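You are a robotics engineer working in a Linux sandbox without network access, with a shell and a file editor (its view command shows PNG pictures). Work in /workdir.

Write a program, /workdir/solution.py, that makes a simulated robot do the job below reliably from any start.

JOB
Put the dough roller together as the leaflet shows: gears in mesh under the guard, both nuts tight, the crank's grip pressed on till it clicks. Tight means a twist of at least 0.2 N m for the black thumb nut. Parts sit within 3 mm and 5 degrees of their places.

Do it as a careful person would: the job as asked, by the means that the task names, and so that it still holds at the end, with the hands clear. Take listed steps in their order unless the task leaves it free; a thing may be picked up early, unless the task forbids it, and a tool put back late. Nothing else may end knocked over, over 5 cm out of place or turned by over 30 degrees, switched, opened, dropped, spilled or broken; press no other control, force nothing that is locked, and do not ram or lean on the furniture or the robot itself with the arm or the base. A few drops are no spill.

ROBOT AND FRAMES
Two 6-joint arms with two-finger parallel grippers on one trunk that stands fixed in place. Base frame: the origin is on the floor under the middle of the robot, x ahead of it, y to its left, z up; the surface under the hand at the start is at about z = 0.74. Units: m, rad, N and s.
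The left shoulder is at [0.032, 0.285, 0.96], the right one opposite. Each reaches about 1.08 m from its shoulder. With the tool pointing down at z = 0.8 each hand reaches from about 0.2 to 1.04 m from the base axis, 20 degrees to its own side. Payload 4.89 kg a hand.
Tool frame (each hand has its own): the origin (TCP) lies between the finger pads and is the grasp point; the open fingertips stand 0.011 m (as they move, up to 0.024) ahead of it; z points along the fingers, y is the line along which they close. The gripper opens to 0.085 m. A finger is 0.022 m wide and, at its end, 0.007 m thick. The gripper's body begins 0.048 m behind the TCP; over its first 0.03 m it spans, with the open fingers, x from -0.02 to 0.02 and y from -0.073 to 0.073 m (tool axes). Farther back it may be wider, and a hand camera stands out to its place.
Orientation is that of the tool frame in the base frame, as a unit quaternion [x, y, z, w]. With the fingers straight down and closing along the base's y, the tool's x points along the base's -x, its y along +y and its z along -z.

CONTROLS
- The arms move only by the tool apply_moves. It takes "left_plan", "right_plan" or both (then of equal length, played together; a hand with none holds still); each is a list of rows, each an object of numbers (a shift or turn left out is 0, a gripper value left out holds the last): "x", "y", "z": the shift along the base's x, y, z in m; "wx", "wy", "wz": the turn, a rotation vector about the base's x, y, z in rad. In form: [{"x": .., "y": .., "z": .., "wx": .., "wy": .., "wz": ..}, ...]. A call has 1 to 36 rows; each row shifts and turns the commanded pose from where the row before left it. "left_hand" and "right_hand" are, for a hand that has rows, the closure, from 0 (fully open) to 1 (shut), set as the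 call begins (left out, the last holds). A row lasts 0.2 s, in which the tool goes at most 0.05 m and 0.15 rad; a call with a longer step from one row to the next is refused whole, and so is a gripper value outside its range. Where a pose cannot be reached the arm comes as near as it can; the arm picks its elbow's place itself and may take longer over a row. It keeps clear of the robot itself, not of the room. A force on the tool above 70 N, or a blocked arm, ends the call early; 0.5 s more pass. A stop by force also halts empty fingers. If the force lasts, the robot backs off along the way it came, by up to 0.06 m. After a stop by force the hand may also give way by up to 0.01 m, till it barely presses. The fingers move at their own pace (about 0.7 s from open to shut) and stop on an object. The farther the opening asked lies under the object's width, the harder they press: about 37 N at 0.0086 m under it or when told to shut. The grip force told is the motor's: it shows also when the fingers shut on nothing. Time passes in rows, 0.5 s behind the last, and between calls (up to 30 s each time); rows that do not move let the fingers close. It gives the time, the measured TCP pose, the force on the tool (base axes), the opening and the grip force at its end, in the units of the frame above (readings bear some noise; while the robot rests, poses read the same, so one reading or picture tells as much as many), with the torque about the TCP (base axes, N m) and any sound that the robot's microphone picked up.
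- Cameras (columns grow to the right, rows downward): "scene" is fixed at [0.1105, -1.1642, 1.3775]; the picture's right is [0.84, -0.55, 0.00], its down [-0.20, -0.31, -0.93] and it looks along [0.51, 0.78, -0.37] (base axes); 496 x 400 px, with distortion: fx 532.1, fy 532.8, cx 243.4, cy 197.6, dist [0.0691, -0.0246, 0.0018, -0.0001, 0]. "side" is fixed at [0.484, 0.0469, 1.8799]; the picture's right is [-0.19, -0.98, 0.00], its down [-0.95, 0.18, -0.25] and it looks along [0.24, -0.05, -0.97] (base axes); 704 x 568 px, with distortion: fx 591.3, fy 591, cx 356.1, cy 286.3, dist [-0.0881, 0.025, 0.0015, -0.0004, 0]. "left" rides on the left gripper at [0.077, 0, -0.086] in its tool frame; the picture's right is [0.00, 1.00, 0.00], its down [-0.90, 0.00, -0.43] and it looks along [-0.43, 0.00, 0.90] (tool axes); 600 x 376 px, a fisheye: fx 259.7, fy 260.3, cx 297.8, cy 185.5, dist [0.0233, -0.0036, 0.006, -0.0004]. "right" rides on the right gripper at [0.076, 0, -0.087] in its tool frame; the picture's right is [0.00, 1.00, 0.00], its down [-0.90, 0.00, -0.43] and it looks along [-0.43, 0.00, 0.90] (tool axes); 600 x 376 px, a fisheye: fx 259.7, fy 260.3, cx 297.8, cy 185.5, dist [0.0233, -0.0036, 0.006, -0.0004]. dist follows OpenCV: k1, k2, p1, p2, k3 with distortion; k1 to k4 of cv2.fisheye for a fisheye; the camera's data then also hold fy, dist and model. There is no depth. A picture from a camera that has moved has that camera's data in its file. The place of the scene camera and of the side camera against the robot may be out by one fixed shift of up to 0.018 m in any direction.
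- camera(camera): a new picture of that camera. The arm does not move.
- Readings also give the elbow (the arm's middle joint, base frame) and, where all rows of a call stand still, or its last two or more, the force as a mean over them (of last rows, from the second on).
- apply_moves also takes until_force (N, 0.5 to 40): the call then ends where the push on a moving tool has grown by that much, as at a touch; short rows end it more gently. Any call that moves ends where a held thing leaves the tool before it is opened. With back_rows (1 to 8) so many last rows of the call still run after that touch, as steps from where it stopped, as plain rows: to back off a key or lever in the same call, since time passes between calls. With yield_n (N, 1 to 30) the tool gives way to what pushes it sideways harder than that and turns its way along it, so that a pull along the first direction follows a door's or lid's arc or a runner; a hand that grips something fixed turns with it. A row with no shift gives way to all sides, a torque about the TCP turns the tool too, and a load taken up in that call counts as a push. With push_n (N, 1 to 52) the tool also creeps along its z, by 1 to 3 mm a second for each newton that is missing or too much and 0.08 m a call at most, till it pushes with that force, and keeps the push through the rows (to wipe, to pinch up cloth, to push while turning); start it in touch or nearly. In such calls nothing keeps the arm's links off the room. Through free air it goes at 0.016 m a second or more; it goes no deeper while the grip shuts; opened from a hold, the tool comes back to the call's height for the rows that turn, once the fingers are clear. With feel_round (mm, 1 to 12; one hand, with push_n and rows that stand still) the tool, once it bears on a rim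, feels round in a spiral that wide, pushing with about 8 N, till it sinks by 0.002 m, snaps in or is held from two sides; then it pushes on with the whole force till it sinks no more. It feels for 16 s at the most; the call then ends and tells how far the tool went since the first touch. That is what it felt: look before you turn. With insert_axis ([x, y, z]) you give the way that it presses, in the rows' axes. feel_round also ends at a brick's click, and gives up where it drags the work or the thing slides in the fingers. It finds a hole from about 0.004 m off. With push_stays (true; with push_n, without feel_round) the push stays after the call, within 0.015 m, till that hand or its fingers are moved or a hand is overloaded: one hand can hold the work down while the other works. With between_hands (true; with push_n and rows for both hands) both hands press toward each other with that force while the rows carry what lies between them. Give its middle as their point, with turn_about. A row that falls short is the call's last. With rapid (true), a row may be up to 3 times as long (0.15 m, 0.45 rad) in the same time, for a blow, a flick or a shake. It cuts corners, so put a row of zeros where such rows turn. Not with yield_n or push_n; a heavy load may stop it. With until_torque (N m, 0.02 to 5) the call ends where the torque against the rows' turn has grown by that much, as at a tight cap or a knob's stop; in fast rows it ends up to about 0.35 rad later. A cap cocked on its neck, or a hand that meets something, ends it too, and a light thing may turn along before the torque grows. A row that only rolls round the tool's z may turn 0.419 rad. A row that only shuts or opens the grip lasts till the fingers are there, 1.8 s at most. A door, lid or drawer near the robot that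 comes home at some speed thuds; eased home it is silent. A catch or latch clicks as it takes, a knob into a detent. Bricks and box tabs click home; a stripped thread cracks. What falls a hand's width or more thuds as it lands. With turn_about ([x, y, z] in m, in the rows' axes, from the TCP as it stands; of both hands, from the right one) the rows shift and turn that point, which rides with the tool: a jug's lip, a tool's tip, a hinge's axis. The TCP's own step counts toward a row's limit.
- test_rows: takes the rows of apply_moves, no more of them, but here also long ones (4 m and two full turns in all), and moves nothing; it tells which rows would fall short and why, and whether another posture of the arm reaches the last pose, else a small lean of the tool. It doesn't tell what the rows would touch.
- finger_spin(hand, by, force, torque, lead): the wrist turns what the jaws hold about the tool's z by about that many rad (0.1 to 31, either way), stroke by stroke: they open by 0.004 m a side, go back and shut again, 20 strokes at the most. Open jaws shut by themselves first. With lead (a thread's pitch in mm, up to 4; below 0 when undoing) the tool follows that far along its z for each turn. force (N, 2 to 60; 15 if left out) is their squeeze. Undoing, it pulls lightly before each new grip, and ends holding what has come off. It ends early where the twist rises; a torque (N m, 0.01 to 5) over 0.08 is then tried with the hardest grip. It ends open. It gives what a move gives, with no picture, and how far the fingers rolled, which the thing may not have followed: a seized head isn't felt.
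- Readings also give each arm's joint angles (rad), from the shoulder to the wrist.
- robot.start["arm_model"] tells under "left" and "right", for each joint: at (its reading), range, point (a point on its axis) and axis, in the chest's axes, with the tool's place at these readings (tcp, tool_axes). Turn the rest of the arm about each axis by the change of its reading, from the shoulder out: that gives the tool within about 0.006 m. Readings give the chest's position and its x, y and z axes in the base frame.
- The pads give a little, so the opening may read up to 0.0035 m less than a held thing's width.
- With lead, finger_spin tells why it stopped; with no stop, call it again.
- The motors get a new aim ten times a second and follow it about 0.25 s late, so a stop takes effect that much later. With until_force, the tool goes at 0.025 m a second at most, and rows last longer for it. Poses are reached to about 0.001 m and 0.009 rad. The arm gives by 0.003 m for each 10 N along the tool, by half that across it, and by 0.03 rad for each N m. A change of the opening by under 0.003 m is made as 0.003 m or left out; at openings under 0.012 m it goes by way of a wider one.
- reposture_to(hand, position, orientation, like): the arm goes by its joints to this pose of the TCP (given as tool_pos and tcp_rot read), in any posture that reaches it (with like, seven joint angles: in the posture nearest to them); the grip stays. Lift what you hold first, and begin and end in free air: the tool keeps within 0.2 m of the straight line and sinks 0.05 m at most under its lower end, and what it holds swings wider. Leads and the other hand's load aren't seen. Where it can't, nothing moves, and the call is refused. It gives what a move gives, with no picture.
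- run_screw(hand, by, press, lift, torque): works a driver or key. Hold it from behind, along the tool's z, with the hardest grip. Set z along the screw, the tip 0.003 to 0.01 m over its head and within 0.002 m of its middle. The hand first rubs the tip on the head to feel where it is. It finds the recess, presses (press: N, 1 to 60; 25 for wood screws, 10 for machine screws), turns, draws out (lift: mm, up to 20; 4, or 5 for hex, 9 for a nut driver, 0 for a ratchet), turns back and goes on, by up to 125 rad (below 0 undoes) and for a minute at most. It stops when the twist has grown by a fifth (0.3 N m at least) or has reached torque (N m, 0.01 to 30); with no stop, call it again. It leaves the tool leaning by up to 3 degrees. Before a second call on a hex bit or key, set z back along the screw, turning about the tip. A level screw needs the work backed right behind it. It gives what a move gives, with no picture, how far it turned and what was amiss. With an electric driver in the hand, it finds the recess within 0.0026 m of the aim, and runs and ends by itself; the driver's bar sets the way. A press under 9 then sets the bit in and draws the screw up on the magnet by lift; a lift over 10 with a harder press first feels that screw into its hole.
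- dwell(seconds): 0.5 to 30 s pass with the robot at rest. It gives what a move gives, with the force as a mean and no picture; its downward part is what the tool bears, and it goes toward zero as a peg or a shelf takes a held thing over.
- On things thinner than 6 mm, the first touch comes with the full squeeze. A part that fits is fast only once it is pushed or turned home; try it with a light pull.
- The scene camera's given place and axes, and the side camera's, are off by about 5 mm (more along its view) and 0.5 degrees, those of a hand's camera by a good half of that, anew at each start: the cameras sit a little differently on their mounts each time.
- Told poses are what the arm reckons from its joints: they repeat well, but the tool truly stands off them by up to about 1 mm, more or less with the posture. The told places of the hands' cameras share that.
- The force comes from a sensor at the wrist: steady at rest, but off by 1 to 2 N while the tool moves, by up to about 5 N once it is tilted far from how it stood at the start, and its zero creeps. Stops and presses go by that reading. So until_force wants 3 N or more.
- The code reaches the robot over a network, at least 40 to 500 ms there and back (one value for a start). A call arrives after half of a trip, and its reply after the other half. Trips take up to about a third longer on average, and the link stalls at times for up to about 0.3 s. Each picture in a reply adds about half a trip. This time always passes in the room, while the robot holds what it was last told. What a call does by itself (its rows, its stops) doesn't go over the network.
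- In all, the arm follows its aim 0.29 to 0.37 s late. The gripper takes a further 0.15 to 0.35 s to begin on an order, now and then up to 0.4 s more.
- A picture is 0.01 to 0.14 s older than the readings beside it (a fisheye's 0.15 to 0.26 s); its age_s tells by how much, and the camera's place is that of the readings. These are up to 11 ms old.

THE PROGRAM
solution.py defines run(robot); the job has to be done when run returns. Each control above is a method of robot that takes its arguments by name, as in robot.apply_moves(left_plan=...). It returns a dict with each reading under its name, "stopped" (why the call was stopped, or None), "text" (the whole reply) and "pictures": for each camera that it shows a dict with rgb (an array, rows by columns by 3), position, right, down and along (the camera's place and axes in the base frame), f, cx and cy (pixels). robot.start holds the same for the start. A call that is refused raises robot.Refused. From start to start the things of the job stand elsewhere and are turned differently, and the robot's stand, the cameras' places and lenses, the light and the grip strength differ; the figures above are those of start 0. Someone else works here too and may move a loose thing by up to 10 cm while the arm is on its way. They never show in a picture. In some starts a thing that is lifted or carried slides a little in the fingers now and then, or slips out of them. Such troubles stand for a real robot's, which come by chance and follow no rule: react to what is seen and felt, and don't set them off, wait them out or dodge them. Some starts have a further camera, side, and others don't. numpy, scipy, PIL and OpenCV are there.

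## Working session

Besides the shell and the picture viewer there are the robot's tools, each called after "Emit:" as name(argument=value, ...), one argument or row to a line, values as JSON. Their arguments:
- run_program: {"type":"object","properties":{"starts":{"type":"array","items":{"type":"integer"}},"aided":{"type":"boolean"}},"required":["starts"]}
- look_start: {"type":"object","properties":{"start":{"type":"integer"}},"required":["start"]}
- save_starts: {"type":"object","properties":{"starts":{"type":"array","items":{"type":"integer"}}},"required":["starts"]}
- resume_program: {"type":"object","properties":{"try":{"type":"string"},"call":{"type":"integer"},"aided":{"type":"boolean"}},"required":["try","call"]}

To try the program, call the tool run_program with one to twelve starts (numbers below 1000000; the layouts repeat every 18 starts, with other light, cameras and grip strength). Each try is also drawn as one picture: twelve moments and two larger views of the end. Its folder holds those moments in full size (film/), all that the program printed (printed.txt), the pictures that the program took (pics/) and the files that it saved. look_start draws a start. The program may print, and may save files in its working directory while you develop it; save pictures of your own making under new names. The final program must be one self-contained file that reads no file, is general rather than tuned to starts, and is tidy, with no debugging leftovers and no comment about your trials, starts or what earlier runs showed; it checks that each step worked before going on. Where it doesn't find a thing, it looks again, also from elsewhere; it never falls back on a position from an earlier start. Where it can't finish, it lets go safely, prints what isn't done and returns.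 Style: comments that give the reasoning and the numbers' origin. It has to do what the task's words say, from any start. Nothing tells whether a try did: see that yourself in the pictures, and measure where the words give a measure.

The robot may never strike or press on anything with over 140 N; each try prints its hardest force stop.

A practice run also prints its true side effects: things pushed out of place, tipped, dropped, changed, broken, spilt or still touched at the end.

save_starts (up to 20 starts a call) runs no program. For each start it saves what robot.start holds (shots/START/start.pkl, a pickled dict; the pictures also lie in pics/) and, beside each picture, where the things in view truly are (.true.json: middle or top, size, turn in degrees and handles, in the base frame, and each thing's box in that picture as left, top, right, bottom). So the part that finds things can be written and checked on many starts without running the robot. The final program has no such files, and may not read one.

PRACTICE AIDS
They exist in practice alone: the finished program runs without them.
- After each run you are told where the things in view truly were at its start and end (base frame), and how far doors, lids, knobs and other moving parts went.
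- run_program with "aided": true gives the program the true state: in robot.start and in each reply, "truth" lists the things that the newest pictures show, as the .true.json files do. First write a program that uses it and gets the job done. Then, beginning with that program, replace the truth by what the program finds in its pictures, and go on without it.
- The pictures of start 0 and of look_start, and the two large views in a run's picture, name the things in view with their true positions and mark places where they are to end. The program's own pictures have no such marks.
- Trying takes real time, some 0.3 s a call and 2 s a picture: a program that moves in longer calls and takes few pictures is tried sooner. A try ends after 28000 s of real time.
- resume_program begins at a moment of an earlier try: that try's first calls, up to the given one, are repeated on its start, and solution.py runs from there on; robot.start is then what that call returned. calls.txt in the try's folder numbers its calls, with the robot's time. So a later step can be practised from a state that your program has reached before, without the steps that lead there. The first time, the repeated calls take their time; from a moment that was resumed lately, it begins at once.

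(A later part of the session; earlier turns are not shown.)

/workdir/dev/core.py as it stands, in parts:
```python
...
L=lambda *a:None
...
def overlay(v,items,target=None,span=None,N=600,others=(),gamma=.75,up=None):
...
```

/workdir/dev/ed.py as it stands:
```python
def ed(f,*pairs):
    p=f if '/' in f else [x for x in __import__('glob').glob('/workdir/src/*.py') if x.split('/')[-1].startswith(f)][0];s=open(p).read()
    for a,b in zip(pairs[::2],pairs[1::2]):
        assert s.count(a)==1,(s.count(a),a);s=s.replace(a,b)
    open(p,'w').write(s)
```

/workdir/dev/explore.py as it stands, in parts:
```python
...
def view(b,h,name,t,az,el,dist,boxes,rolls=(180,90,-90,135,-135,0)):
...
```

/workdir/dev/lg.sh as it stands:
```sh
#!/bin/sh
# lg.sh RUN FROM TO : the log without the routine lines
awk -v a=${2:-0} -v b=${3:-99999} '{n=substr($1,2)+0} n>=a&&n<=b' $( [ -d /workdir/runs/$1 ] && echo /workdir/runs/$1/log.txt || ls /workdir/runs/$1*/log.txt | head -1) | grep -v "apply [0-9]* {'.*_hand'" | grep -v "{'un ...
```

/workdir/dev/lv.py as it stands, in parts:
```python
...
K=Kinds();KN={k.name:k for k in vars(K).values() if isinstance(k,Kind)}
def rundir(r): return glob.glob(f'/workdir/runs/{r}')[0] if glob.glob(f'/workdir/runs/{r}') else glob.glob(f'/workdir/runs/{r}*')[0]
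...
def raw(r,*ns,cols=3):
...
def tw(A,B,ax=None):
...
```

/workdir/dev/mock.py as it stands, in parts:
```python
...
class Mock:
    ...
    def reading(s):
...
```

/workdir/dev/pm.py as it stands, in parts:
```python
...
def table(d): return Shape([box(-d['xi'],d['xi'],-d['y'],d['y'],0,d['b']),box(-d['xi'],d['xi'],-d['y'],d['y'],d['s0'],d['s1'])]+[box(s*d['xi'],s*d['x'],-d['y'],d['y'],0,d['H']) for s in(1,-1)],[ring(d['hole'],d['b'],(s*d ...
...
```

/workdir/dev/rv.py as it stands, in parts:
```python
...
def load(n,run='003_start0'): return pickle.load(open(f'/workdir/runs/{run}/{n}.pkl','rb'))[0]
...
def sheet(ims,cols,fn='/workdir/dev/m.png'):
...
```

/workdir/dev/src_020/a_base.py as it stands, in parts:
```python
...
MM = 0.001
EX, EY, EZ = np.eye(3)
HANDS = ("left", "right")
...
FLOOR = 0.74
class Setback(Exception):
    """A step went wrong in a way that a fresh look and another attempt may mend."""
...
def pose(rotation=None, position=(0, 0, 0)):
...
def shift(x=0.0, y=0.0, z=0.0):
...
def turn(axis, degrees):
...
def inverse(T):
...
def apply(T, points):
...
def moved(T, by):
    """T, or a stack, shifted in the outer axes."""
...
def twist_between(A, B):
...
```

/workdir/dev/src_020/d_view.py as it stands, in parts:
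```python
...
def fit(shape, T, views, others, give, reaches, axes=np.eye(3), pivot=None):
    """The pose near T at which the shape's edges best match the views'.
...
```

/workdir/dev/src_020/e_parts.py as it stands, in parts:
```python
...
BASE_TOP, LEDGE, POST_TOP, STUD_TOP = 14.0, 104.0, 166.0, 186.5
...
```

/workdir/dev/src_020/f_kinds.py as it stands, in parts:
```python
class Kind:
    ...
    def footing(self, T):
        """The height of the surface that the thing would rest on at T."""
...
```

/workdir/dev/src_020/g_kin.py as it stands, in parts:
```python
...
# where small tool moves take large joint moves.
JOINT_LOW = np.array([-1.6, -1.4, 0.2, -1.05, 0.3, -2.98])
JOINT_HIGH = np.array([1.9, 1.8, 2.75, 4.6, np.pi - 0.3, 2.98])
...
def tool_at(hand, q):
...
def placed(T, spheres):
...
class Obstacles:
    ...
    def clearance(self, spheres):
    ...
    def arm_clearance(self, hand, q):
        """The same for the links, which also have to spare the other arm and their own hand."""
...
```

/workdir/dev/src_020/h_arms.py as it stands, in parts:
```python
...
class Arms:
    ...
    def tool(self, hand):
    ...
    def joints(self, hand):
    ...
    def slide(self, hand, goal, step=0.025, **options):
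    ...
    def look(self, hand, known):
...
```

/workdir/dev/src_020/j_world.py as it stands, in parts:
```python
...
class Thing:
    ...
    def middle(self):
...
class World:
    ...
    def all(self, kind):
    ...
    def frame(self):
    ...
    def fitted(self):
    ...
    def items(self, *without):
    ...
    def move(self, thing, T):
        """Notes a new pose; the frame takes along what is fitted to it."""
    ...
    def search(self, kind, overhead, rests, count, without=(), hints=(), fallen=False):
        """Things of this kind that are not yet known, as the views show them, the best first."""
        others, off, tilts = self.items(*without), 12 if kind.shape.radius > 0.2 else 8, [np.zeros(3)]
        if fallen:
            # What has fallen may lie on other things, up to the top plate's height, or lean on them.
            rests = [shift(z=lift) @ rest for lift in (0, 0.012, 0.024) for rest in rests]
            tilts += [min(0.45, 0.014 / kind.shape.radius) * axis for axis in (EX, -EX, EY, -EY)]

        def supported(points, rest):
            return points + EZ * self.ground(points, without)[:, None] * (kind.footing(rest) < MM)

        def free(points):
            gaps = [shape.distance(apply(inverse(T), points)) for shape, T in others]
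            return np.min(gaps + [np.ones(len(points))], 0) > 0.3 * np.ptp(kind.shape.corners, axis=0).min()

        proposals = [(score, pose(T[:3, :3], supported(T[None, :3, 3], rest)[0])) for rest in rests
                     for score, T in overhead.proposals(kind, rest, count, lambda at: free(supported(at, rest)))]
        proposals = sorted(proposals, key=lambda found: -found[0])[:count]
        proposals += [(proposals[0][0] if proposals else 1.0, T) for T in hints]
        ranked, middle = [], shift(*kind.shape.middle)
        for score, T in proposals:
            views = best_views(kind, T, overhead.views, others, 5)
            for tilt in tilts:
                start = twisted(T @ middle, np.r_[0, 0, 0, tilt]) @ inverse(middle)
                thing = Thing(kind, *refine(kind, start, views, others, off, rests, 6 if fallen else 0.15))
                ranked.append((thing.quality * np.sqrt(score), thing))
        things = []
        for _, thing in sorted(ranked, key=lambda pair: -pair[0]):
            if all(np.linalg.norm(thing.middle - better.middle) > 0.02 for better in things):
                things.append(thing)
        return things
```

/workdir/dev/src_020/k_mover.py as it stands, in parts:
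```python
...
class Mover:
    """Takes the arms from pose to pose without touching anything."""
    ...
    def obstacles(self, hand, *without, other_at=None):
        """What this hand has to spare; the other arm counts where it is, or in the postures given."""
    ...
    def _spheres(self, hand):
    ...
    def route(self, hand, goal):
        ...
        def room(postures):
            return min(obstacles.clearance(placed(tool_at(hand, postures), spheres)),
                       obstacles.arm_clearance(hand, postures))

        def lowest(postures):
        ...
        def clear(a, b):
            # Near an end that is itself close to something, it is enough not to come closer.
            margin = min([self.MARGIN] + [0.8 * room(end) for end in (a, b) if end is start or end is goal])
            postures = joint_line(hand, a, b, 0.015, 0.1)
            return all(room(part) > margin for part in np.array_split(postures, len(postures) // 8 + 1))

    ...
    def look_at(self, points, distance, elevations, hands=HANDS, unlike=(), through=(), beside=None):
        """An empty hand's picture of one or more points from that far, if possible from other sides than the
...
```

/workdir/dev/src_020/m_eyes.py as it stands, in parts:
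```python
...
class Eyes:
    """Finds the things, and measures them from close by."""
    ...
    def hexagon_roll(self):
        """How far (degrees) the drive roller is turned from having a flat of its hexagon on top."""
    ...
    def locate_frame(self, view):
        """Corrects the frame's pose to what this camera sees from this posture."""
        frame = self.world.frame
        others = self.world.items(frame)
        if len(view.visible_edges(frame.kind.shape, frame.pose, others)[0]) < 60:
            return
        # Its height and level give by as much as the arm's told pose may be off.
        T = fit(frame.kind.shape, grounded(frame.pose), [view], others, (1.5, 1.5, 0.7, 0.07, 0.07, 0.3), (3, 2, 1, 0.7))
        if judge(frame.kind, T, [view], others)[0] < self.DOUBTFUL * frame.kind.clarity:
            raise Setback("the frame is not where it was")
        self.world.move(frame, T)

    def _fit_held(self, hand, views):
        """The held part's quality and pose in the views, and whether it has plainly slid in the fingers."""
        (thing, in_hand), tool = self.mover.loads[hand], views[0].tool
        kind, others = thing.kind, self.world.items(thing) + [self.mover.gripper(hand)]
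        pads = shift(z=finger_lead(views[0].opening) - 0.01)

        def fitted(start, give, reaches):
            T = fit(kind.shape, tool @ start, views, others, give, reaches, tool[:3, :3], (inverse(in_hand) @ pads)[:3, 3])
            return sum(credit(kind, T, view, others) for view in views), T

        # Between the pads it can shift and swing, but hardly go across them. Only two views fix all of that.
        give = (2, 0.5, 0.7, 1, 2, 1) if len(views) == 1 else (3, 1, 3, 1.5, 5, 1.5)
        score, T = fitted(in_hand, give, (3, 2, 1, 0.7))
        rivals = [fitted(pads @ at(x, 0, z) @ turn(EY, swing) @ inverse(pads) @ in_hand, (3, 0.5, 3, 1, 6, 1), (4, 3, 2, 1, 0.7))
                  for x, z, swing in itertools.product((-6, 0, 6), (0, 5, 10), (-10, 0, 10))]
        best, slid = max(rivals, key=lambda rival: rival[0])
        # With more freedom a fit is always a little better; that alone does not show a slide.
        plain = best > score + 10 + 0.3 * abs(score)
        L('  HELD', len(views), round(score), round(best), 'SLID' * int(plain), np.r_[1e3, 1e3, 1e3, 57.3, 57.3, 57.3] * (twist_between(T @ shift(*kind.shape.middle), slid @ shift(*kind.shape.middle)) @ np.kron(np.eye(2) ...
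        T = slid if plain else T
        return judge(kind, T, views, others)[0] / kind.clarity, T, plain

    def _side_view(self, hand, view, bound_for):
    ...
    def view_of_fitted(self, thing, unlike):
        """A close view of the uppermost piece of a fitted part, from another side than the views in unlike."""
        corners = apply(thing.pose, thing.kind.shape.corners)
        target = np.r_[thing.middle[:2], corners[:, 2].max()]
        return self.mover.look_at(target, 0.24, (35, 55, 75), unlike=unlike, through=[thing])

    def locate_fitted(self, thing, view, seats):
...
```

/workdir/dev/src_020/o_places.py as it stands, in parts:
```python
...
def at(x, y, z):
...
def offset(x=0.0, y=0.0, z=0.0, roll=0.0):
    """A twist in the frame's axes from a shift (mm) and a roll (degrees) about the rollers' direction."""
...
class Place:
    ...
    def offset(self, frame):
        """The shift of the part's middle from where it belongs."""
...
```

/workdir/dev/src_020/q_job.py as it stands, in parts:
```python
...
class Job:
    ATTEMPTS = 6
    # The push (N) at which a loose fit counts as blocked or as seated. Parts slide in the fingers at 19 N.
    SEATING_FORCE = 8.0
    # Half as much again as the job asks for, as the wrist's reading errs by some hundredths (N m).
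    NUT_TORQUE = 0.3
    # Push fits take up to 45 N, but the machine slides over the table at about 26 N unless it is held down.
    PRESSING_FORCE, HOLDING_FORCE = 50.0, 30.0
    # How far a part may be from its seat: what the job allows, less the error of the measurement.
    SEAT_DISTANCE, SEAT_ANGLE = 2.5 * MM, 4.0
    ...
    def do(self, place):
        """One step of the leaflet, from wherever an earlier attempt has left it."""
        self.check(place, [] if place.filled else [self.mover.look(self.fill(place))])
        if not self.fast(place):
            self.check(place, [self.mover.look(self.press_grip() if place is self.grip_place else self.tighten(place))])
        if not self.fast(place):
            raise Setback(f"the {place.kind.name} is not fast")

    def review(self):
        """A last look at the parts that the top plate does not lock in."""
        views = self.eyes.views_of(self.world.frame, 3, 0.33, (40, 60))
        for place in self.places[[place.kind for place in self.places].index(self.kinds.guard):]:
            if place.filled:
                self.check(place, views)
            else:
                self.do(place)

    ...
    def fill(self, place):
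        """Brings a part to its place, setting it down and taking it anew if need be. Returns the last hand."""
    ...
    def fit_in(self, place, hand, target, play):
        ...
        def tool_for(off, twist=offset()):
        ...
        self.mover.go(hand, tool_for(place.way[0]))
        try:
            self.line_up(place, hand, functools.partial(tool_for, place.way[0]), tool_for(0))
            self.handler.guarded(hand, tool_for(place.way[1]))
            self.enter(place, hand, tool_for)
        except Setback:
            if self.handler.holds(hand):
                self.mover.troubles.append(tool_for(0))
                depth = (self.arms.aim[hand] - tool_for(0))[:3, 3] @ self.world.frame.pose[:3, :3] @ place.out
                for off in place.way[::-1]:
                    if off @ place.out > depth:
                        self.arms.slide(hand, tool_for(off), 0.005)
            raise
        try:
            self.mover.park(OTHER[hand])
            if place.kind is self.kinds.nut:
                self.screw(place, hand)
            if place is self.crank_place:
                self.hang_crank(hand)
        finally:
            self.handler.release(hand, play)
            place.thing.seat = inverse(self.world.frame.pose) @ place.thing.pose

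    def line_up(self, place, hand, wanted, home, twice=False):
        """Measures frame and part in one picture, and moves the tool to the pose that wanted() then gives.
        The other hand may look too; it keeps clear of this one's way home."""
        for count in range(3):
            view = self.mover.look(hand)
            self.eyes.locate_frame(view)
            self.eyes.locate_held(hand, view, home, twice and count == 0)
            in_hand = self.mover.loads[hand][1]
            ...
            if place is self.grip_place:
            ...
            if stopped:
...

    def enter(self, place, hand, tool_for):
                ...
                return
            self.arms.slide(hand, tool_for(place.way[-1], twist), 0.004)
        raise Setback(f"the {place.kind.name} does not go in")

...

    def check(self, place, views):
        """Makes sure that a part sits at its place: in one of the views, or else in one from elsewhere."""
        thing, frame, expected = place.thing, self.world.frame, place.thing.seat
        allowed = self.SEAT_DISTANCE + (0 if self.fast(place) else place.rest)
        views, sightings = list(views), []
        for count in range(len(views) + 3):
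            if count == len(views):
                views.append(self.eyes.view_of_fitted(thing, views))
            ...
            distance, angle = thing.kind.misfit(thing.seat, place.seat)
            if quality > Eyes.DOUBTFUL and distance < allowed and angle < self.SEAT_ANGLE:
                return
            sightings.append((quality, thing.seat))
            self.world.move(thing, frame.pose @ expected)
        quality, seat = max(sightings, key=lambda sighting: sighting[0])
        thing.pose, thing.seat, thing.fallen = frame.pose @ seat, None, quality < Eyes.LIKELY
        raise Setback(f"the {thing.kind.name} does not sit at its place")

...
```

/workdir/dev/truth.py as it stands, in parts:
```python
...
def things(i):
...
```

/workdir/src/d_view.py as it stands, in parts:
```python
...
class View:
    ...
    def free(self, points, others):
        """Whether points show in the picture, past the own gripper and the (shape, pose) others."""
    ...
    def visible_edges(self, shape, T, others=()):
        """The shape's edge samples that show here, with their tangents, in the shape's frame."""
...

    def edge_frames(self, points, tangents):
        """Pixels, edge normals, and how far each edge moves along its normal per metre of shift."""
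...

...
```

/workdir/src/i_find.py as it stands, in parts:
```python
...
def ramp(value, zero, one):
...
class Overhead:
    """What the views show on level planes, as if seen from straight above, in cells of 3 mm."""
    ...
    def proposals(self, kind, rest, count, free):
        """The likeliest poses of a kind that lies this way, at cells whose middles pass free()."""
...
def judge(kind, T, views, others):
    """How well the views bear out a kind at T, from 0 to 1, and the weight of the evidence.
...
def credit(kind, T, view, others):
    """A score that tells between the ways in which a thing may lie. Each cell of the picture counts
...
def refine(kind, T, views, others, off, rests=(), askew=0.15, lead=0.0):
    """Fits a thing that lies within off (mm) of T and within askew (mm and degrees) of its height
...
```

```bash
cd /workdir/dev; cat > t4.py <<'EOF'
exec(open('/workdir/dev/mock.py').read())
def restored(run,n,start):
    st=pickle.load(open(f'/workdir/runs/{run}/s_{n:03d}.pkl','rb'));r=Mock(start%18)
    r.T=dict(st['aim']); r.start={**r.start,**r.reading()}
    J=Job(r);W=J.world;K={k.name:k for k in vars(J.kinds).values() if isinstance(k,Kind)};W.unseen=[]
    for nm,T,seat,fallen in st['things']:
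        t=Thing(K[nm],T);t.seat,t.fallen=seat,fallen;W.things.append(t)
    W.bounds=st['bounds']
    for p,(i,seat) in zip(J.places,st['places']): p.thing,p.seat=None if i is None else W.things[i],seat
    return r,J
if __name__=='__main__':
    r,J=restored('020_start30',481,30); r.w['right']=0.022; J.arms.reading=r.reading()
    M=J.mover
    for h in HANDS:
        q=J.arms.joints(h);o=M.obstacles(h);print(h,q,(inverse(J.world.frame.pose)@J.arms.tool(h)).round(3),o.clearance(placed(tool_at(h,q),M._spheres(h))),o.arm_clearance(h,q))
    _r=Mover.route
    def rr(s,h,g):
        print('route',h,g); return _r(s,h,g)
    Mover.route=rr
    try: J.eyes.hexagon_roll()
    except Setback as e: print(e)
EOF
python3 t4.py
```

```text
left [-1.14 -0.48  1.78  1.3   1.57 -1.14] [[-0.59  0.81 -0.    0.24]
 [ 0.81  0.59  0.    0.65]
 [ 0.   -0.   -1.    0.46]
 [ 0.    0.    0.    1.  ]] 0.06 0.029597536
right [ 0.37  1.26  0.07  1.17  1.39 -2.16] [[-0.   -1.   -0.04  0.07]
 [-0.97 -0.01  0.24 -0.08]
 [-0.24  0.04 -0.97  0.19]
 [ 0.    0.    0.    1.  ]] 0.028936332 -1.0
route right [ 0.21  0.31  1.98  2.67  1.17 -0.76]
there is no free way for the arm
```

```bash
cd /workdir/dev; cat > t5.py <<'EOF'
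exec(open('/workdir/dev/lv.py').read())
import re
rows=[]
for d in sorted(glob.glob('/workdir/runs/019_*')+glob.glob('/workdir/runs/020_*')):
    run=d.split('/')[-1]
    for l in open(d+'/log.txt'):
        m=re.match(r'\[(\d+)\] +frame q([\d.]+) \[(.*?)\] \[(.*?)\]',l)
        if m and os.path.exists(f'{d}/v_{int(m[1]):03d}.pkl'):
            q=float(m[2]);dv=np.array(m[3].split(),float)
            if q<0.8 or np.abs(dv).max()>1.5:
                v,W=load(run,int(m[1]));f=W.frame
                n=len(v.visible_edges(f.kind.shape,f.pose,W.items(f))[0])
                fr=v.free(apply(f.pose,f.kind.patches[0][1]),W.items(f)).sum()
                print(run[4:],m[1],q,dv,n,fr,v.load and v.load[0].kind.name)
EOF
python3 t5.py
```

```text
start18 557 0.09 [0. 0. 0.] 31 12 crank grip
start18 583 0.74 [-0.59 -0.17 -0.42] 116 33 None
start18 591 0.71 [-0.48 -0.46  0.13] 337 20 None
start18 591 0.76 [-0.05 -0.08  0.01] 337 20 None
start18 591 0.76 [ 0.01 -0.06 -0.  ] 337 20 None
start18 591 0.76 [-0.01 -0.02 -0.  ] 337 20 None
start18 591 0.76 [ 0.   -0.02  0.  ] 337 20 None
start18 591 0.76 [-0.   -0.01  0.  ] 337 20 None
start18 591 0.76 [-0.   -0.01  0.  ] 337 20 None
start18 591 0.77 [ 0.   -0.02  0.  ] 337 20 None
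start21 81 1.21 [-0.75 -1.73  0.55] 1090 141 None
start21 87 1.11 [0.81 1.93 0.52] 817 141 None
start21 118 1.17 [1.62 0.36 0.59] 372 65 drive roller
start21 148 1.21 [-2.27 -0.32 -0.48] 778 102 bronze block
start21 233 1.26 [-1.6   0.04 -0.59] 610 87 keeper
start21 525 0.06 [0. 0. 0.] 34 6 crank grip
start21 530 0.04 [0. 0. 0.] 23 8 crank grip
start21 538 0.04 [0. 0. 0.] 23 8 crank grip
start21 544 0.06 [0. 0. 0.] 23 9 crank grip
start21 552 0.04 [0. 0. 0.] 24 10 crank grip
start21 557 0.04 [0. 0. 0.] 26 11 crank grip
start21 590 0.63 [ 0.99  0.11 -0.29] 108 34 None
start21 601 1.09 [1.6  0.57 0.  ] 402 24 None
start23 86 1.13 [ 1.56  0.57 -0.14] 796 141 None
start23 212 1.15 [-0.64 -1.61 -0.19] 332 31 top roller
start23 400 1.2 [-0.84 -1.82 -0.35] 487 77 thumb nut
start23 520 0.86 [-1.15 -1.87 -0.52] 190 44 crank
start23 615 0.04 [0. 0. 0.] 24 9 crank grip
start23 624 0.98 [ 2.14 -0.07  0.46] 152 38 None
start23 643 0.58 [ 0.05 -0.03  0.03] 113 35 None
start23 650 0.59 [-2.07 -0.26 -0.25] 372 27 None
start23 650 0.66 [-0.13  0.01  0.04] 372 27 None
start23 650 0.66 [-0.01 -0.    0.  ] 372 27 None
start23 650 0.66 [-0. -0. -0.] 372 27 None
start23 650 0.67 [ 0.   -0.01  0.  ] 372 27 None
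start23 650 0.61 [-0.01  0.01  0.  ] 372 27 None
start23 650 0.61 [-0.01  0.    0.  ] 372 27 None
start23 650 0.61 [ 0. -0.  0.] 372 27 None
start24 516 0.05 [0. 0. 0.] 17 30 crank grip
start24 546 0.59 [ 0.25 -0.09 -0.23] 116 34 None
start24 553 0.78 [ 0.36 -0.12  0.03] 321 17 None
start24 553 0.72 [ 0.06 -0.02  0.  ] 321 17 None
start24 553 0.79 [ 0.01 -0.06  0.01] 321 17 None
start24 553 0.79 [-0.02 -0.09 -0.02] 321 17 None
start26 115 1.07 [ 0.31 -1.58  0.02] 778 102 bronze block
start26 303 1.26 [ 0.4  -1.93 -0.47] 125 2 top plate
start26 346 1.21 [ 0.11  2.45 -0.12] 458 76 thumb nut
start26 541 0.08 [0. 0. 0.] 17 29 crank grip
start26 551 0.69 [ 1.32 -0.    0.25] 215 51 None
start26 574 0.61 [ 1.41 -0.84 -0.16] 100 21 None
start26 583 0.95 [ 0.41  1.59 -0.03] 450 34 None
start35 576 0.16 [0. 0. 0.] 33 36 crank grip
start35 580 0.16 [0. 0. 0.] 32 35 crank grip
start35 610 0.38 [0. 0. 0.] 104 35 None
start22 574 0.05 [0. 0. 0.] 19 35 crank grip
start27 605 0.06 [0. 0. 0.] 23 36 crank grip
start27 610 0.04 [0. 0. 0.] 15 33 crank grip
start28 421 1.14 [ 0.49  2.01 -0.11] 131 13 dough table
start28 498 0.03 [0. 0. 0.] 16 32 crank grip
start28 533 0.69 [-0.75  0.04 -0.26] 117 35 None
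start29 163 1.09 [-0.64  2.46 -0.38] 649 93 bronze block
start29 222 1.12 [ 0.57 -1.6  -0.59] 630 78 keeper
start29 316 0.0 [0. 0. 0.] 90 7 top plate
start29 364 0.24 [0. 0. 0.] 112 1 top plate
start29 407 0.76 [-0.08  0.28 -0.13] 105 3 top plate
start29 413 0.6 [ 0.11 -0.31  0.11] 104 3 top plate
start29 425 0.75 [ 0.1  -0.07 -0.05] 106 2 top plate
start29 441 0.78 [-0.03 -0.21 -0.15] 107 3 top plate
start29 445 0.46 [0.31 0.15 0.09] 107 4 top plate
start29 456 0.33 [0. 0. 0.] 109 4 top plate
start30 145 1.1 [-0.27  1.7  -0.41] 773 103 bronze block
start30 172 1.19 [-0.22 -1.64 -0.09] 666 91 bronze block
start30 254 1.22 [-0.33  1.89  0.35] 577 86 keeper
start30 354 1.43 [ 0.    1.52 -0.56] 114 2 top plate
start30 381 1.16 [-0.42 -2.12 -0.48] 322 60 thumb nut
start32 726 0.07 [0. 0. 0.] 25 35 crank grip
start32 729 0.07 [0. 0. 0.] 15 29 crank grip
start32 736 0.03 [0. 0. 0.] 17 31 crank grip
start32 744 0.03 [0. 0. 0.] 17 32 crank grip
start32 750 0.04 [0. 0. 0.] 17 32 crank grip
start32 756 0.04 [0. 0. 0.] 16 32 crank grip
start32 787 0.55 [ 0.48 -0.18  0.08] 109 32 None
start33 483 0.14 [0. 0. 0.] 16 28 crank grip
start33 491 0.77 [0.06 0.36 0.31] 158 32 None
start33 519 0.52 [0.92 0.11 0.05] 111 35 None
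start34 518 0.76 [0.1  0.17 0.25] 291 20 dough table
start34 617 0.58 [0.59 0.2  0.04] 112 29 None
```

```bash
cd /workdir; dev/lg.sh 020_start32 716 765 150 | grep -v "settle\|frame q\|HELD\|  crank -\| crank [0-9]"; dev/lg.sh 020_start27 488 572 150 | grep -v "settle\|frame q\|HELD\|  crank -\| crank [0-9]\|apply"
```

```text
[716] measure crank grip [716] True q1.23 lead96 [-1.17 -0.15 -0.02] [-0. 0.01 0.17]
[722] held q0.86 [-0.43 -0.12 0.18] [ 0. 0.52 -0.1 ]
[722] crank roll 4.4
[726] held q0.86 [-0.03 -0.03 0.07] [ 0. -0.04 -0.02]
[726] crank roll 4.4
[731] side 731 [ 166.93 -122.39 246.12] [ 0.55 -1.01 -0.33 -0.01 -0.01 -0.01]
[731] held q0.82 [-0.33 -0.02 0.38] [-0.02 -0.62 -0.12]
[731] crank roll 4.4
[734] . apply 36 {'uf': 8.0} t=2248.6 F[-0.3 1.1 -0.7] M[-0.21 -0.06 -0.01] w22.8 stopped in row 15 (left hand): FORCE
[734] enter [0. 0. 0. 0.] 25.1
[738] side 738 [ 167.01 -122.15 246.37] [ 0.69 -0.79 -0.39 -0.02 -0.02 0. ]
[738] held q0.84 [-0.27 -0.05 0.63] [-0.01 0.5 -0.07]
[738] crank roll 4.4
[742] . apply 36 {'uf': 8.0} t=2263.4 F[-0.4 0.9 -0.1] M[-0.16 -0.09 0.02] w22.8 stopped in row 16 (left hand): FORCE
[742] enter [0. 0. 0. 0.] 24.0
[746] side 746 [ 166.6 -122.26 246.44] [ 0.61 -0.9 -0.39 -0.01 -0.01 0.01]
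[746] held q0.82 [ 0.11 -0.01 -0.18] [-0. 0.33 0. ]
[746] crank roll 4.4
[748] . apply 36 {'uf': 8.0} t=2275.0 F[-0.5 0.8 -1.1] M[-0.11 -0.09 0.03] w22.8 stopped in row 16 (left hand): FORCE
[748] enter [0. 0. 0.9 0. ] 23.6
[752] side 752 [ 167.07 -121.29 246.54] [ 0.71 -0.83 -0.4 -0.02 -0.02 -0. ]
[752] held q0.85 [0.2 0.01 0.07] [-0.04 1.86 -0.07]
[752] crank roll 4.4
[756] held q0.84 [ 0.07 0.01 -0.08] [0.03 0.09 0.11]
[756] crank roll 4.4
[758] . apply 36 {'uf': 8.0} t=2295.5 F[-0.3 1.4 -0.5] M[-0.17 -0.05 -0.01] w22.8 stopped in row 32 (left hand): FORCE
[758] enter [ 0. 0. -0.9 0. ] 6.3
[762] crank roll 4.3
[762] fitted crank grip q0.96 [-6.39 -0.14 0.25] [-0.01 -0.66 -0.18] seat [-110.39 4.92 30.54]
[488] held q0.66 [ 0.2 0.07 -0.27] [-0.14 -0.11 0.06]
[492] enter [ 0. 0. 0. 61.09] 15.5
[496] side 496 [ 98.3 193.84 146.42] [-1.79 1.23 -0.42 0.01 -0.02 -0.05]
[496] held q0.78 [-0.33 -0.02 0.3 ] [ 0.11 0.2 -0.19]
[500] held q0.76 [ 0.29 -0.08 -0.06] [-0.01 0.09 0.3 ]
[502] enter [ 0. 0. 0. -61.09] 16.5
[506] side 506 [ 97.34 193.71 146.08] [-1.71 0.63 -0.36 0.01 -0.03 0.05]
[506] held q0.87 [-0.18 -0. 0.05] [-0.2 -0.14 -0.03]
[510] held q0.71 [ 0.08 0.25 -0.19] [ 0.02 -0.03 -0.2 ]
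[514] enter [ 0. 0. 0. 122.17] 16.4
[518] side 518 [ 97.28 193.72 145.99] [-1.75 0.8 -0.57 -0.01 -0.02 0.04]
[518] held q0.83 [-0.29 0.07 0.24] [-0.01 0.07 -0.1 ]
[521] held q0.66 [ 0.32 -0.15 -0.1 ] [ 0.29 -0.02 0.17]
[525] enter [ 0. 0. 0. -122.17] 15.9
[529] side 529 [ 97.05 193.38 146.58] [-1.79 0.47 -0.37 -0.02 -0.03 0.07]
[529] held q0.84 [-0.38 -0.03 0.53] [-0.25 0.16 -0.08]
[533] held q0.65 [-0.03 -0.01 -0.15] [ 0.14 -0.02 0.02]
[537] enter [0. 0. 0.9 0. ] 16.8
[541] side 541 [ 97.2 193.4 146.67] [-1.6 1.01 -0.48 -0.01 -0.02 -0.01]
[541] held q0.81 [-0.12 0.27 -0.35] [-0.03 -0.11 -0.53]
[546] side 546 [ 97.59 193.26 146.25] [-1.78 1.05 -0.82 -0. -0.02 -0. ]
[546] held q0.81 [ 0.18 -0.11 0.1 ] [ 0.12 -0.08 0.25]
[550] enter [ 0. 0. -0.9 0. ] 16.1
[554] side 554 [ 97.59 192.63 146.47] [-1.59 0.82 -0.27 0.02 -0.02 -0. ]
[554] held q0.83 [-0.04 0.01 -0.16] [0.07 0.07 0.05]
[558] held q0.64 [ 0.15 0.01 -0.15] [0.16 0.01 0.03]
[562] enter [0. 0.9 0. 0. ] -1.0
[564] crank roll 7.7
[568] crank -0.2 [-8.31 -6.28 -1.53 -1.48 2.62 4.52 10.51] [ 4.8 6.89 62.96 61.01 10.36 -4.68 -10.68] 0.9791889351541477
[568] crank roll -1.5
[568] fitted crank q0.97 [-0.34 -0.69 0.13] [ 0.17 -0.23 -0.2 ] seat [-95.34 -0.69 98.23]
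[568] STEP do crank's grip t=1817.2 cpu110
```

```bash
cd /workdir/dev; python3 - <<'EOF'
from ed import ed
ed('g_','JOINT_LOW = np.array([-1.6, -1.4, 0.2,','JOINT_LOW = np.array([-1.6, -1.4, 0.28,')
ed('k_','''            return min(obstacles.clearance(placed(tool_at(hand, postures), spheres)),
                       obstacles.arm_clearance(hand, postures))
''','''            # Work on a part may have left the arm a little beyond the joint ranges that plans keep to.
            return min(obstacles.clearance(placed(tool_at(hand, postures), spheres)),
                       obstacles.arm_clearance(hand, np.clip(postures, JOINT_LOW + 1e-3, JOINT_HIGH - 1e-3)))
''','''            margin = min([self.MARGIN] + [0.8 * room(end) for end in (a, b) if end is start or end is goal])
''','''            gap = min([1] + [room(end) for end in (a, b) if end is start or end is goal])
            margin = min(self.MARGIN, 0.8 * gap, gap - 0.5 * MM)
''')
ed('j_','''            # What has fallen may lie on other things, up to the top plate's height, or lean on them.
            rests = [shift(z=lift) @ rest for lift in (0, 0.012, 0.024) for rest in rests]
''','''            # What has fallen may lie or lean on the flat things, or have stayed up on the machine.
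            lifts = [0, 0.012, 0.024] + [kind.footing(T) - FLOOR for T in hints if kind.footing(T) > FLOOR + 0.03]
            rests = [shift(z=lift) @ rest for lift in lifts for rest in rests]
''','''                ranked.append((thing.quality * np.sqrt(score), thing))
''','''                # What is nearly hidden would be borne out by any one edge.
                thing.quality *= ramp(max(view.share_shown(kind.shape, thing.pose, others) for view in views), 0.2, 0.4)
                ranked.append((thing.quality * np.sqrt(score), thing))
''','''            for tilt in tilts:
''','''            for tilt in tilts if views else ():
''')
ed('d_','''    def edge_frames(self''','''    def share_shown(self, shape, T, others):
        """How much of the shape's edges the others leave to be seen."""
        return len(self.visible_edges(shape, T, others)[0]) / (len(self.visible_edges(shape, T)[0]) + 1)

    def edge_frames(self''')
ed('m_','''        if len(view.visible_edges(frame.kind.shape, frame.pose, others)[0]) < 60:
            return
''','''        samples = len(view.visible_edges(frame.kind.shape, frame.pose, others)[0])
''','''        if judge(frame.kind, T, [view], others)[0] < self.DOUBTFUL * frame.kind.clarity:
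            raise Setback("the frame is not where it was")
        self.world.move(frame, T)
''','''        matches = judge(frame.kind, T, [view], others)[0] > self.DOUBTFUL * frame.kind.clarity
        # Of some 1000 edge samples, a few do for a correction; it takes more to show that it has gone.
        if samples > 200 and not matches:
            raise Setback("the frame is not where it was")
        if samples > 60 and matches:
            self.world.move(frame, T)
''','''            return sum(credit(kind, T, view, others) for view in views), T
''','''            score = sum(credit(kind, T, view, others) for view in views)
            return score, judge(kind, T, views, others)[0] / kind.clarity, T
''','''        score, T = fitted(in_hand, give, (3, 2, 1, 0.7))
        rivals = [fitted(pads @ at(x, 0, z) @ turn(EY, swing) @ inverse(pads) @ in_hand, (3, 0.5, 3, 1, 6, 1), (4, 3, 2, 1, 0.7))
                  for x, z, swing in itertools.product((-6, 0, 6), (0, 5, 10), (-10, 0, 10))]
        best, slid = max(rivals, key=lambda rival: rival[0])
        # With more freedom a fit is always a little better; that alone does not show a slide.
        plain = best > score + 10 + 0.3 * abs(score)
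        L('  HELD', len(views), round(score), round(best), 'SLID' * int(plain), np.r_[1e3, 1e3, 1e3, 57.3, 57.3, 57.3] * (twist_between(T @ shift(*kind.shape.middle), slid @ shift(*kind.shape.middle)) @ np.kron(np.eye(2), tool[:3, :3])))  #DBG
        T = slid if plain else T
        return judge(kind, T, views, others)[0] / kind.clarity, T, plain
''','''        score, quality, T = fitted(in_hand, give, (3, 2, 1, 0.7))
        slides = [pads @ at(x, 0, z) @ turn(EY, swing) @ inverse(pads)
                  for x, z, swing in itertools.product((-6, 0, 6), (0, 5, 10), (-10, 0, 10))]
        rivals = [fitted(slide @ in_hand, (3, 0.5, 3, 1, 6, 1), (4, 3, 2, 1, 0.7)) for slide in slides]
        _b = max(rivals, key=lambda rival: rival[0])  #DBG
        # With more freedom a fit is always a little better; a slide has to be clearly so by both measures.
        rivals = [rival for rival in rivals if rival[0] > score + 10 + 0.05 * abs(score) and rival[1] > quality + 0.08]
        _b = max(rivals or [_b], key=lambda rival: rival[0]); L('  HELD', len(views), round(score), round(_b[0]), 'SLID' * bool(rivals), np.r_[1e3, 1e3, 1e3, 57.3, 57.3, 57.3] * (twist_between(T @ shift(*kind.shape.middle), _b[2] @ shift(*kind.shape.middle)) @ np.kron(np.eye(2), tool[:3, :3])), round(quality, 2), round(_b[1], 2))  #DBG
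        _, quality, T = max(rivals, key=lambda rival: rival[0], default=(score, quality, T))
        return quality, T, bool(rivals)
''')
ed('q_','    ATTEMPTS = 6','    ATTEMPTS = 10',
'''                self.check(place, views)
            else:''','''                self.check(place, views, assurance=0.5)
            else:''',
'''                depth = (self.arms.aim[hand] - tool_for(0))[:3, 3] @ self.world.frame.pose[:3, :3] @ place.out
                for off in place.way[::-1]:
                    if off @ place.out > depth:
                        self.arms.slide(hand, tool_for(off), 0.005)
            raise
''','''                self.back_out(place, hand)
            raise
''','''    def line_up(self''','''    def back_out(self, place, hand):
        """Draws a held part straight off its place, far enough that no end of it stays caught if it has swung."""
        thing, in_hand = self.mover.loads[hand]
        frame, tool = self.world.frame.pose, self.arms.aim[hand]
        thing.pose = tool @ in_hand
        rest = max(place.way[0] @ place.out, place.way[-1] @ place.out + 0.025) - place.offset(frame) @ place.out
        self.arms.slide(hand, moved(tool, max(rest, 0) * frame[:3, :3] @ place.out), 0.005)

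    def line_up(self''','''            self.arms.slide(hand, tool_for(place.way[-1], twist), 0.004)
        raise''','''            # Somewhat farther back than before, as the part may have swung in the fingers.
            self.arms.slide(hand, tool_for(place.way[-1] + 0.01 * place.out, twist), 0.004)
        raise''','''    def check(self, place, views):
        """Makes sure that a part sits at its place: in one of the views, or else in one from elsewhere."""
''','''    def check(self, place, views, assurance=0.0):
        """Makes sure that a part sits at its place. The views' evidence adds to the assurance
        that there already is: one clear view is enough, else more are taken from other sides."""
''','''        views, sightings = list(views), []
        for count in range(len(views) + 3):
''','''        views, sightings = list(views), [(0.0, expected)]
        for count in range(len(views) + 4):
''','''            if quality > Eyes.DOUBTFUL and distance < allowed and angle < self.SEAT_ANGLE:
                return
            sightings.append((quality, thing.seat))
''','''            # A wrong pose still reaches a quality of about 0.3.
            if distance < allowed and angle < self.SEAT_ANGLE:
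                assurance += max(0, quality - 0.3)
            else:
                assurance -= max(0, quality - 0.5)
                sightings.append((quality, thing.seat))
            if assurance > 0.6:
                return
''','None, quality < Eyes.LIKELY','None, quality < Eyes.SURE')
EOF
cat > t1.py <<'EOF'
exec(open('/workdir/dev/lv.py').read())
run='020_start29'
for n in (297,326,328,375,377,468,470,546,548):
    v,W=load(run,n)
    g=W.all(K.guard)[0]; fr=W.frame.pose; others=W.items(g)
    seat=at(107.5,0,BASE_TOP);out=[]
    for up in np.arange(0,19,3):
        T=fit(g.kind.shape, fr@moved(seat,up*MM*EZ),[v],others,(1,1,1,3,1,1),(3,2,1,0.7),fr[:3,:3])
        q,w=judge(g.kind,T,[v],others);out.append(f'{q/g.kind.clarity:.2f}/{w:.0f}')
    print(n,*out)
vs=sorted(int(f.split('_')[-1][:-4]) for f in glob.glob(rundir(run)+'/v_*.pkl'));vs=[n for n in vs if 548<n<556];print(vs)
views=[load(run,n)[0] for n in vs];v,W=load(run,vs[0]);p=W.all(K.plate)[0]
print(tw(W.frame.pose,p.pose))
import time;t=time.time()
f=W.search(p.kind,Overhead(views,FLOOR,p.middle[:2]-.3,p.middle[:2]+.3),[p.kind.first_rest,*p.kind.rests],8,[p],[p.pose],True)
for x in f: print(round(x.quality/x.kind.clarity,2),tw(W.frame.pose,x.pose))
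print(time.time()-t)
sheet([overlay(v,[(p.kind.shape,f[0].pose)],N=420) for v in views],3)
EOF
python3 t1.py
```

```text
297 0.71/12 0.68/10 0.60/1 0.62/4 0.60/2 0.54/-5 0.70/13
326 0.14/-20 0.18/-24 0.20/-22 0.21/-21 0.20/-22 0.18/-23 0.15/-26
328 0.50/-6 0.55/-2 0.61/7 0.69/19 0.45/-19 0.42/-24 0.37/-32
375 0.74/42 0.37/-23 0.43/-13 0.26/-44 0.21/-53 0.27/-42 0.40/-14
377 0.61/3 0.61/3 0.62/4 0.62/4 0.62/4 0.61/3 0.62/5
468 0.12/-22 0.14/-26 0.16/-24 0.17/-23 0.17/-23 0.16/-24 0.15/-26
470 0.32/-6 0.69/4 0.83/9 0.88/15 0.81/12 0.25/-19 0.26/-19
546 0.56/23 0.54/20 0.44/-3 0.43/-7 0.40/-13 0.37/-19 0.36/-21
548 0.88/31 0.80/23 0.76/19 0.76/19 0.77/20 0.73/17 0.65/7
[550, 552, 554]
[   1.04   39.76  161.36    4.55    0.21 -179.68]
0.61 [202.84 234.81  11.44  11.51  -8.65 -99.36]
0.45 [-241.95  234.27  173.71   -1.17   11.83  106.03]
0.41 [-226.82  251.65  168.72   -0.69   12.99  129.32]
0.34 [ 205.51  222.78   38.44    8.99    9.63 -104.01]
0.25 [  -1.91   37.56  158.83   11.13    9.2  -176.54]
0.23 [-198.24  234.21  174.27   -7.4     1.82   84.71]
2.805192232131958
```

View /workdir/dev/m.png

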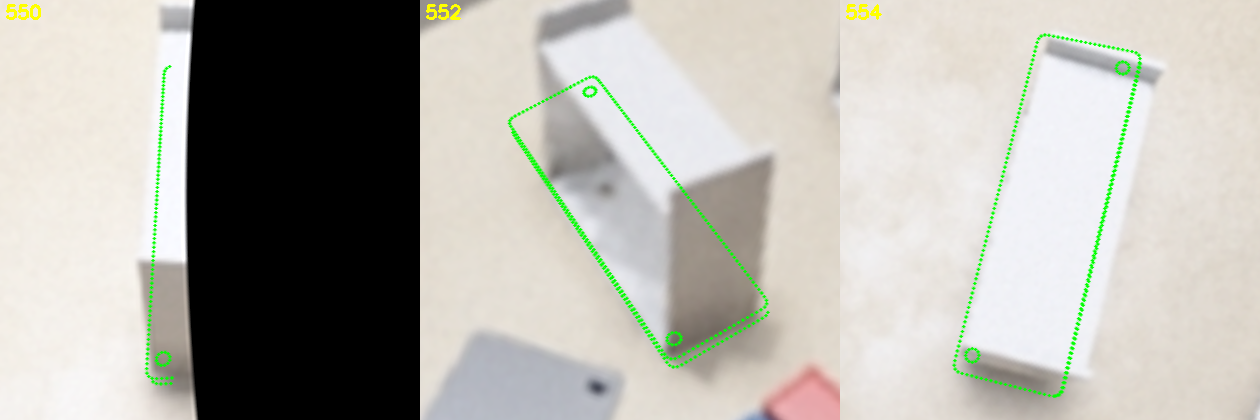

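```bash
cd /workdir/dev; cat > t1.py <<'EOF'
exec(open('/workdir/dev/lv.py').read())
run='020_start29';vs=[550,552,554]
views=[load(run,n)[0] for n in vs];v,W=load(run,vs[0]);p=W.all(K.plate)[0]
print([ (t.middle*1e3).round() for t in W.all(K.table)], W.frame.pose[:3,3])
o=Overhead(views,FLOOR,p.middle[:2]-.3,p.middle[:2]+.3)
for lift in (0.13,.14,.15,.16,.17):
    for sc,T in o.proposals(p.kind,shift(z=lift)@p.kind.rests[0],3,lambda a:np.ones(len(a),bool)):
        U,q,_=refine(p.kind,T,views,W.items(p),8,(),6)
        print(lift,round(sc,2),tw(W.frame.pose,T).round(),round(q/p.kind.clarity,2),tw(W.frame.pose,U).round())
raw(run,550,552,554,546,cols=2)
EOF
python3 t1.py
```

```text
[array([ 942., -364.,  798.]), array([ 997., -206.,  798.])] [0.79 0.01 0.74]
0.13 0.59 [ -9.  57. 130.  -0.  -0.  36.] 1.04 [ -8.  51. 148.   4.  15.  36.]
0.13 0.53 [-206.  242.  130.   -0.   -0.  -84.] 0.24 [-203.  238.  134.    1.    3.  -83.]
0.13 0.52 [-198.  254.  130.   -0.    0.  127.] 0.27 [-195.  256.  128.    0.    1.  126.]
0.14 0.61 [  -3.   57.  140.    0.   -0. -146.] 1.04 [  -8.   51.  148.  -20.    5. -143.]
0.14 0.54 [-213.  256.  140.   -0.    0.  127.] 0.25 [-216.  260.  137.    3.    1.  130.]
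0.14 0.53 [-205.  224.  140.   -0.    0.   98.] 0.27 [-208.  222.  134.   -6.   -2.   98.]
0.15 0.6 [  -3.   54.  150.    0.   -0. -146.] 1.04 [  -8.   51.  148.  -20.    5. -143.]
0.15 0.57 [-212.  250.  150.   -0.    0.  127.] 0.18 [-215.  251.  152.    2.   -4.  129.]
0.15 0.54 [-201.  221.  150.   -0.   -0.  -81.] 0.23 [-202.  223.  148.    2.   -0.  -80.]
0.16 0.56 [  -0.   55.  160.    0.   -0. -146.] 1.04 [  -8.   51.  148.  -20.    5. -143.]
0.16 0.56 [-209.  242.  160.   -0.    0.  127.] 0.25 [-207.  237.  163.   -5.   -4.  125.]
0.16 0.54 [-195.  258.  160.   -0.   -0.  -33.] 0.26 [-193.  262.  158.   -1.    1.  -37.]
0.17 0.58 [-202.  227.  170.   -0.    0.  127.] 0.31 [-201.  225.  170.   -2.   -0.  129.]
0.17 0.55 [-212.  244.  170.   -0.   -0.  -55.] 0.38 [-218.  247.  173.    2.    4.  -52.]
0.17 0.55 [-245.  242.  170.   -0.    0.  112.] 0.34 [-248.  246.  167.    4.    3.  109.]
```

View /workdir/dev/m.png

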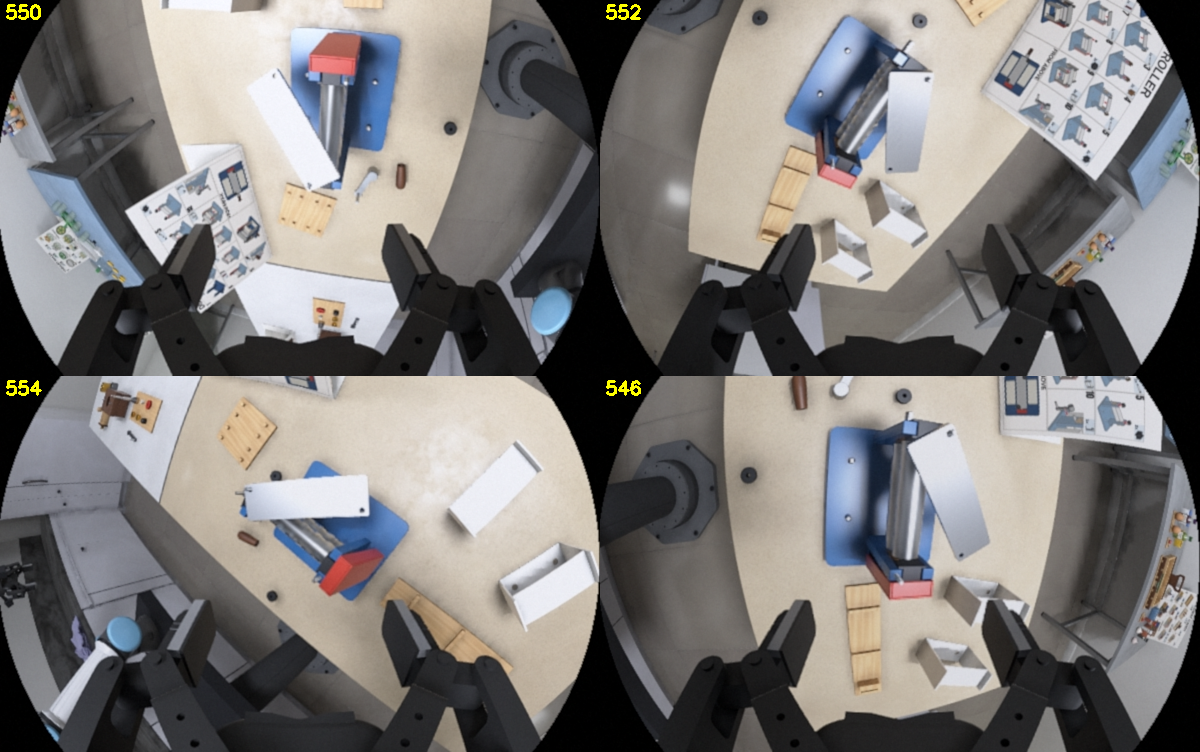

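```bash
cd /workdir/dev; python3 - <<'EOF'
from ed import ed
ed('j_','''        others, off, tilts = self.items(*without), 12 if kind.shape.radius > 0.2 else 8, [np.zeros(3)]
''','''        others, off = self.items(*without), 12 if kind.shape.radius > 0.2 else 8
        lifts, tilts = [0], [np.zeros(3)]
''','''            lifts = [0, 0.012, 0.024] + [kind.footing(T) - FLOOR for T in hints if kind.footing(T) > FLOOR + 0.03]
            rests = [shift(z=lift) @ rest for lift in lifts for rest in rests]
''','''            lifts += [0.012, 0.024] + [kind.footing(T) - FLOOR - sag for T in hints for sag in (0, 0.02)
                                       if kind.footing(T) > FLOOR + 0.05]
''','''        proposals = [(score, pose(T[:3, :3], supported(T[None, :3, 3], rest)[0])) for rest in rests
                     for score, T in overhead.proposals(kind, rest, count, lambda at: free(supported(at, rest)))]
        proposals = sorted(proposals, key=lambda found: -found[0])[:count]
''','''        proposals = []
        for lift in lifts:
            found = [(score, pose(T[:3, :3], supported(T[None, :3, 3], rest)[0])) for rest in shift(z=lift) @ rests
                     for score, T in overhead.proposals(kind, rest, count, lambda at: free(supported(at, rest)))]
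            proposals += sorted(found, key=lambda proposal: -proposal[0])[:count // 2 if lift else count]
''')
ed('m_','''        return self.mover.look_at(target, 0.24, (35, 55, 75), unlike=unlike, through=[thing])
''','''        # Low views show a part's height best, but the hand cannot come down to those near the table.
        elevations = (25, 40) if target[2] > FLOOR + 0.1 else (40, 55, 75)
        return self.mover.look_at(target, 0.24, elevations, unlike=unlike, through=[thing])
''')
ed('q_','''        self.check(place, [] if place.filled else [self.mover.look(self.fill(place))])
''','''        hand = None if place.filled else self.fill(place)
        # The hand that has let go of a tall part sees it too steeply to tell how high it stands.
        self.check(place, [self.mover.look(hand)] if hand and place.kind.shape.high[2] < 0.1 else [])
''')
EOF
cat > t1.py <<'EOF'
exec(open('/workdir/dev/lv.py').read())
run='020_start29';vs=[550,552,554]
views=[load(run,n)[0] for n in vs];v,W=load(run,vs[0]);p=W.all(K.plate)[0]
import time;t=time.time()
f=W.search(p.kind,Overhead(views,FLOOR,p.middle[:2]-.3,p.middle[:2]+.3),[p.kind.first_rest,*p.kind.rests],8,[p],[p.pose],True)
for x in f: print(round(x.quality/x.kind.clarity,2),tw(W.frame.pose,x.pose))
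print(time.time()-t)
EOF
python3 t1.py; (python3 dry.py 0 1 2 3 4 5 6 7 8 > dry_a.txt 2>&1 &  python3 dry.py 9 10 11 12 13 14 15 16 17 > dry_b.txt 2>&1; wait); cut -c1-60 dry_a.txt dry_b.txt; grep -c FAIL dry_a.txt dry_b.txt; grep -o "FAIL.*\|NOHOLD\|NOSIDE" dry_a.txt dry_b.txt
```

```text
1.04 [  -8.03   51.47  147.85  -19.65    4.68 -142.91]
0.61 [202.84 234.81  11.44  11.51  -8.65 -99.36]
0.65 [-223.07  240.74    5.58    1.14    2.15 -170.14]
0.45 [-241.95  234.27  173.71   -1.17   11.83  106.03]
0.41 [-226.82  251.65  168.72   -0.69   12.99  129.32]
0.34 [ 205.51  222.78   38.44    8.99    9.63 -104.01]
0.41 [-228.99  247.06   39.31    0.5     3.53    6.01]
0.38 [-199.79  246.73   12.58  -18.11   -7.07  177.77]
0.26 [-199.35  222.76  151.86   -5.65    7.25  -81.76]
0.32 [-185.49  288.43   15.1    10.32    6.47  125.51]
0.24 [-210.32  245.4   155.35  -14.29   -7.43  125.82]
0.23 [-198.24  234.21  174.27   -7.4     1.82   84.71]
0.2 [  -1.74   38.52  162.29   -1.43   -3.8  -179.4 ]
0.22 [-223.9   283.69   15.28   -0.05    1.36 -174.2 ]
0.14 [-42.19  -3.58  14.9    2.56   8.59   8.9 ]
6.713160991668701
Traceback (most recent call last):
  File "/workdir/dev/dry.py", line 53, in <module>
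    try: J.work()
         ~~~~~~^^
  File "q_job", line 42, in work
    LOG[-1]+=f'>{np.degrees(np.arccos(-s.arms.tool(hand)[2,2
        ^^^^^^^^^^^^^^^^^^^^^^^^^
  File "q_job", line 61, in persist
  File "q_job", line 87, in review
TypeError: chk() got an unexpected keyword argument 'assuran
Traceback (most recent call last):
  File "/workdir/dev/dry.py", line 53, in <module>
    try: J.work()
         ~~~~~~^^
  File "q_job", line 42, in work
    LOG[-1]+=f'>{np.degrees(np.arccos(-s.arms.tool(hand)[2,2
        ^^^^^^^^^^^^^^^^^^^^^^^^^
  File "q_job", line 61, in persist
  File "q_job", line 87, in review
TypeError: chk() got an unexpected keyword argument 'assuran
dry_a.txt:0
dry_b.txt:0
```

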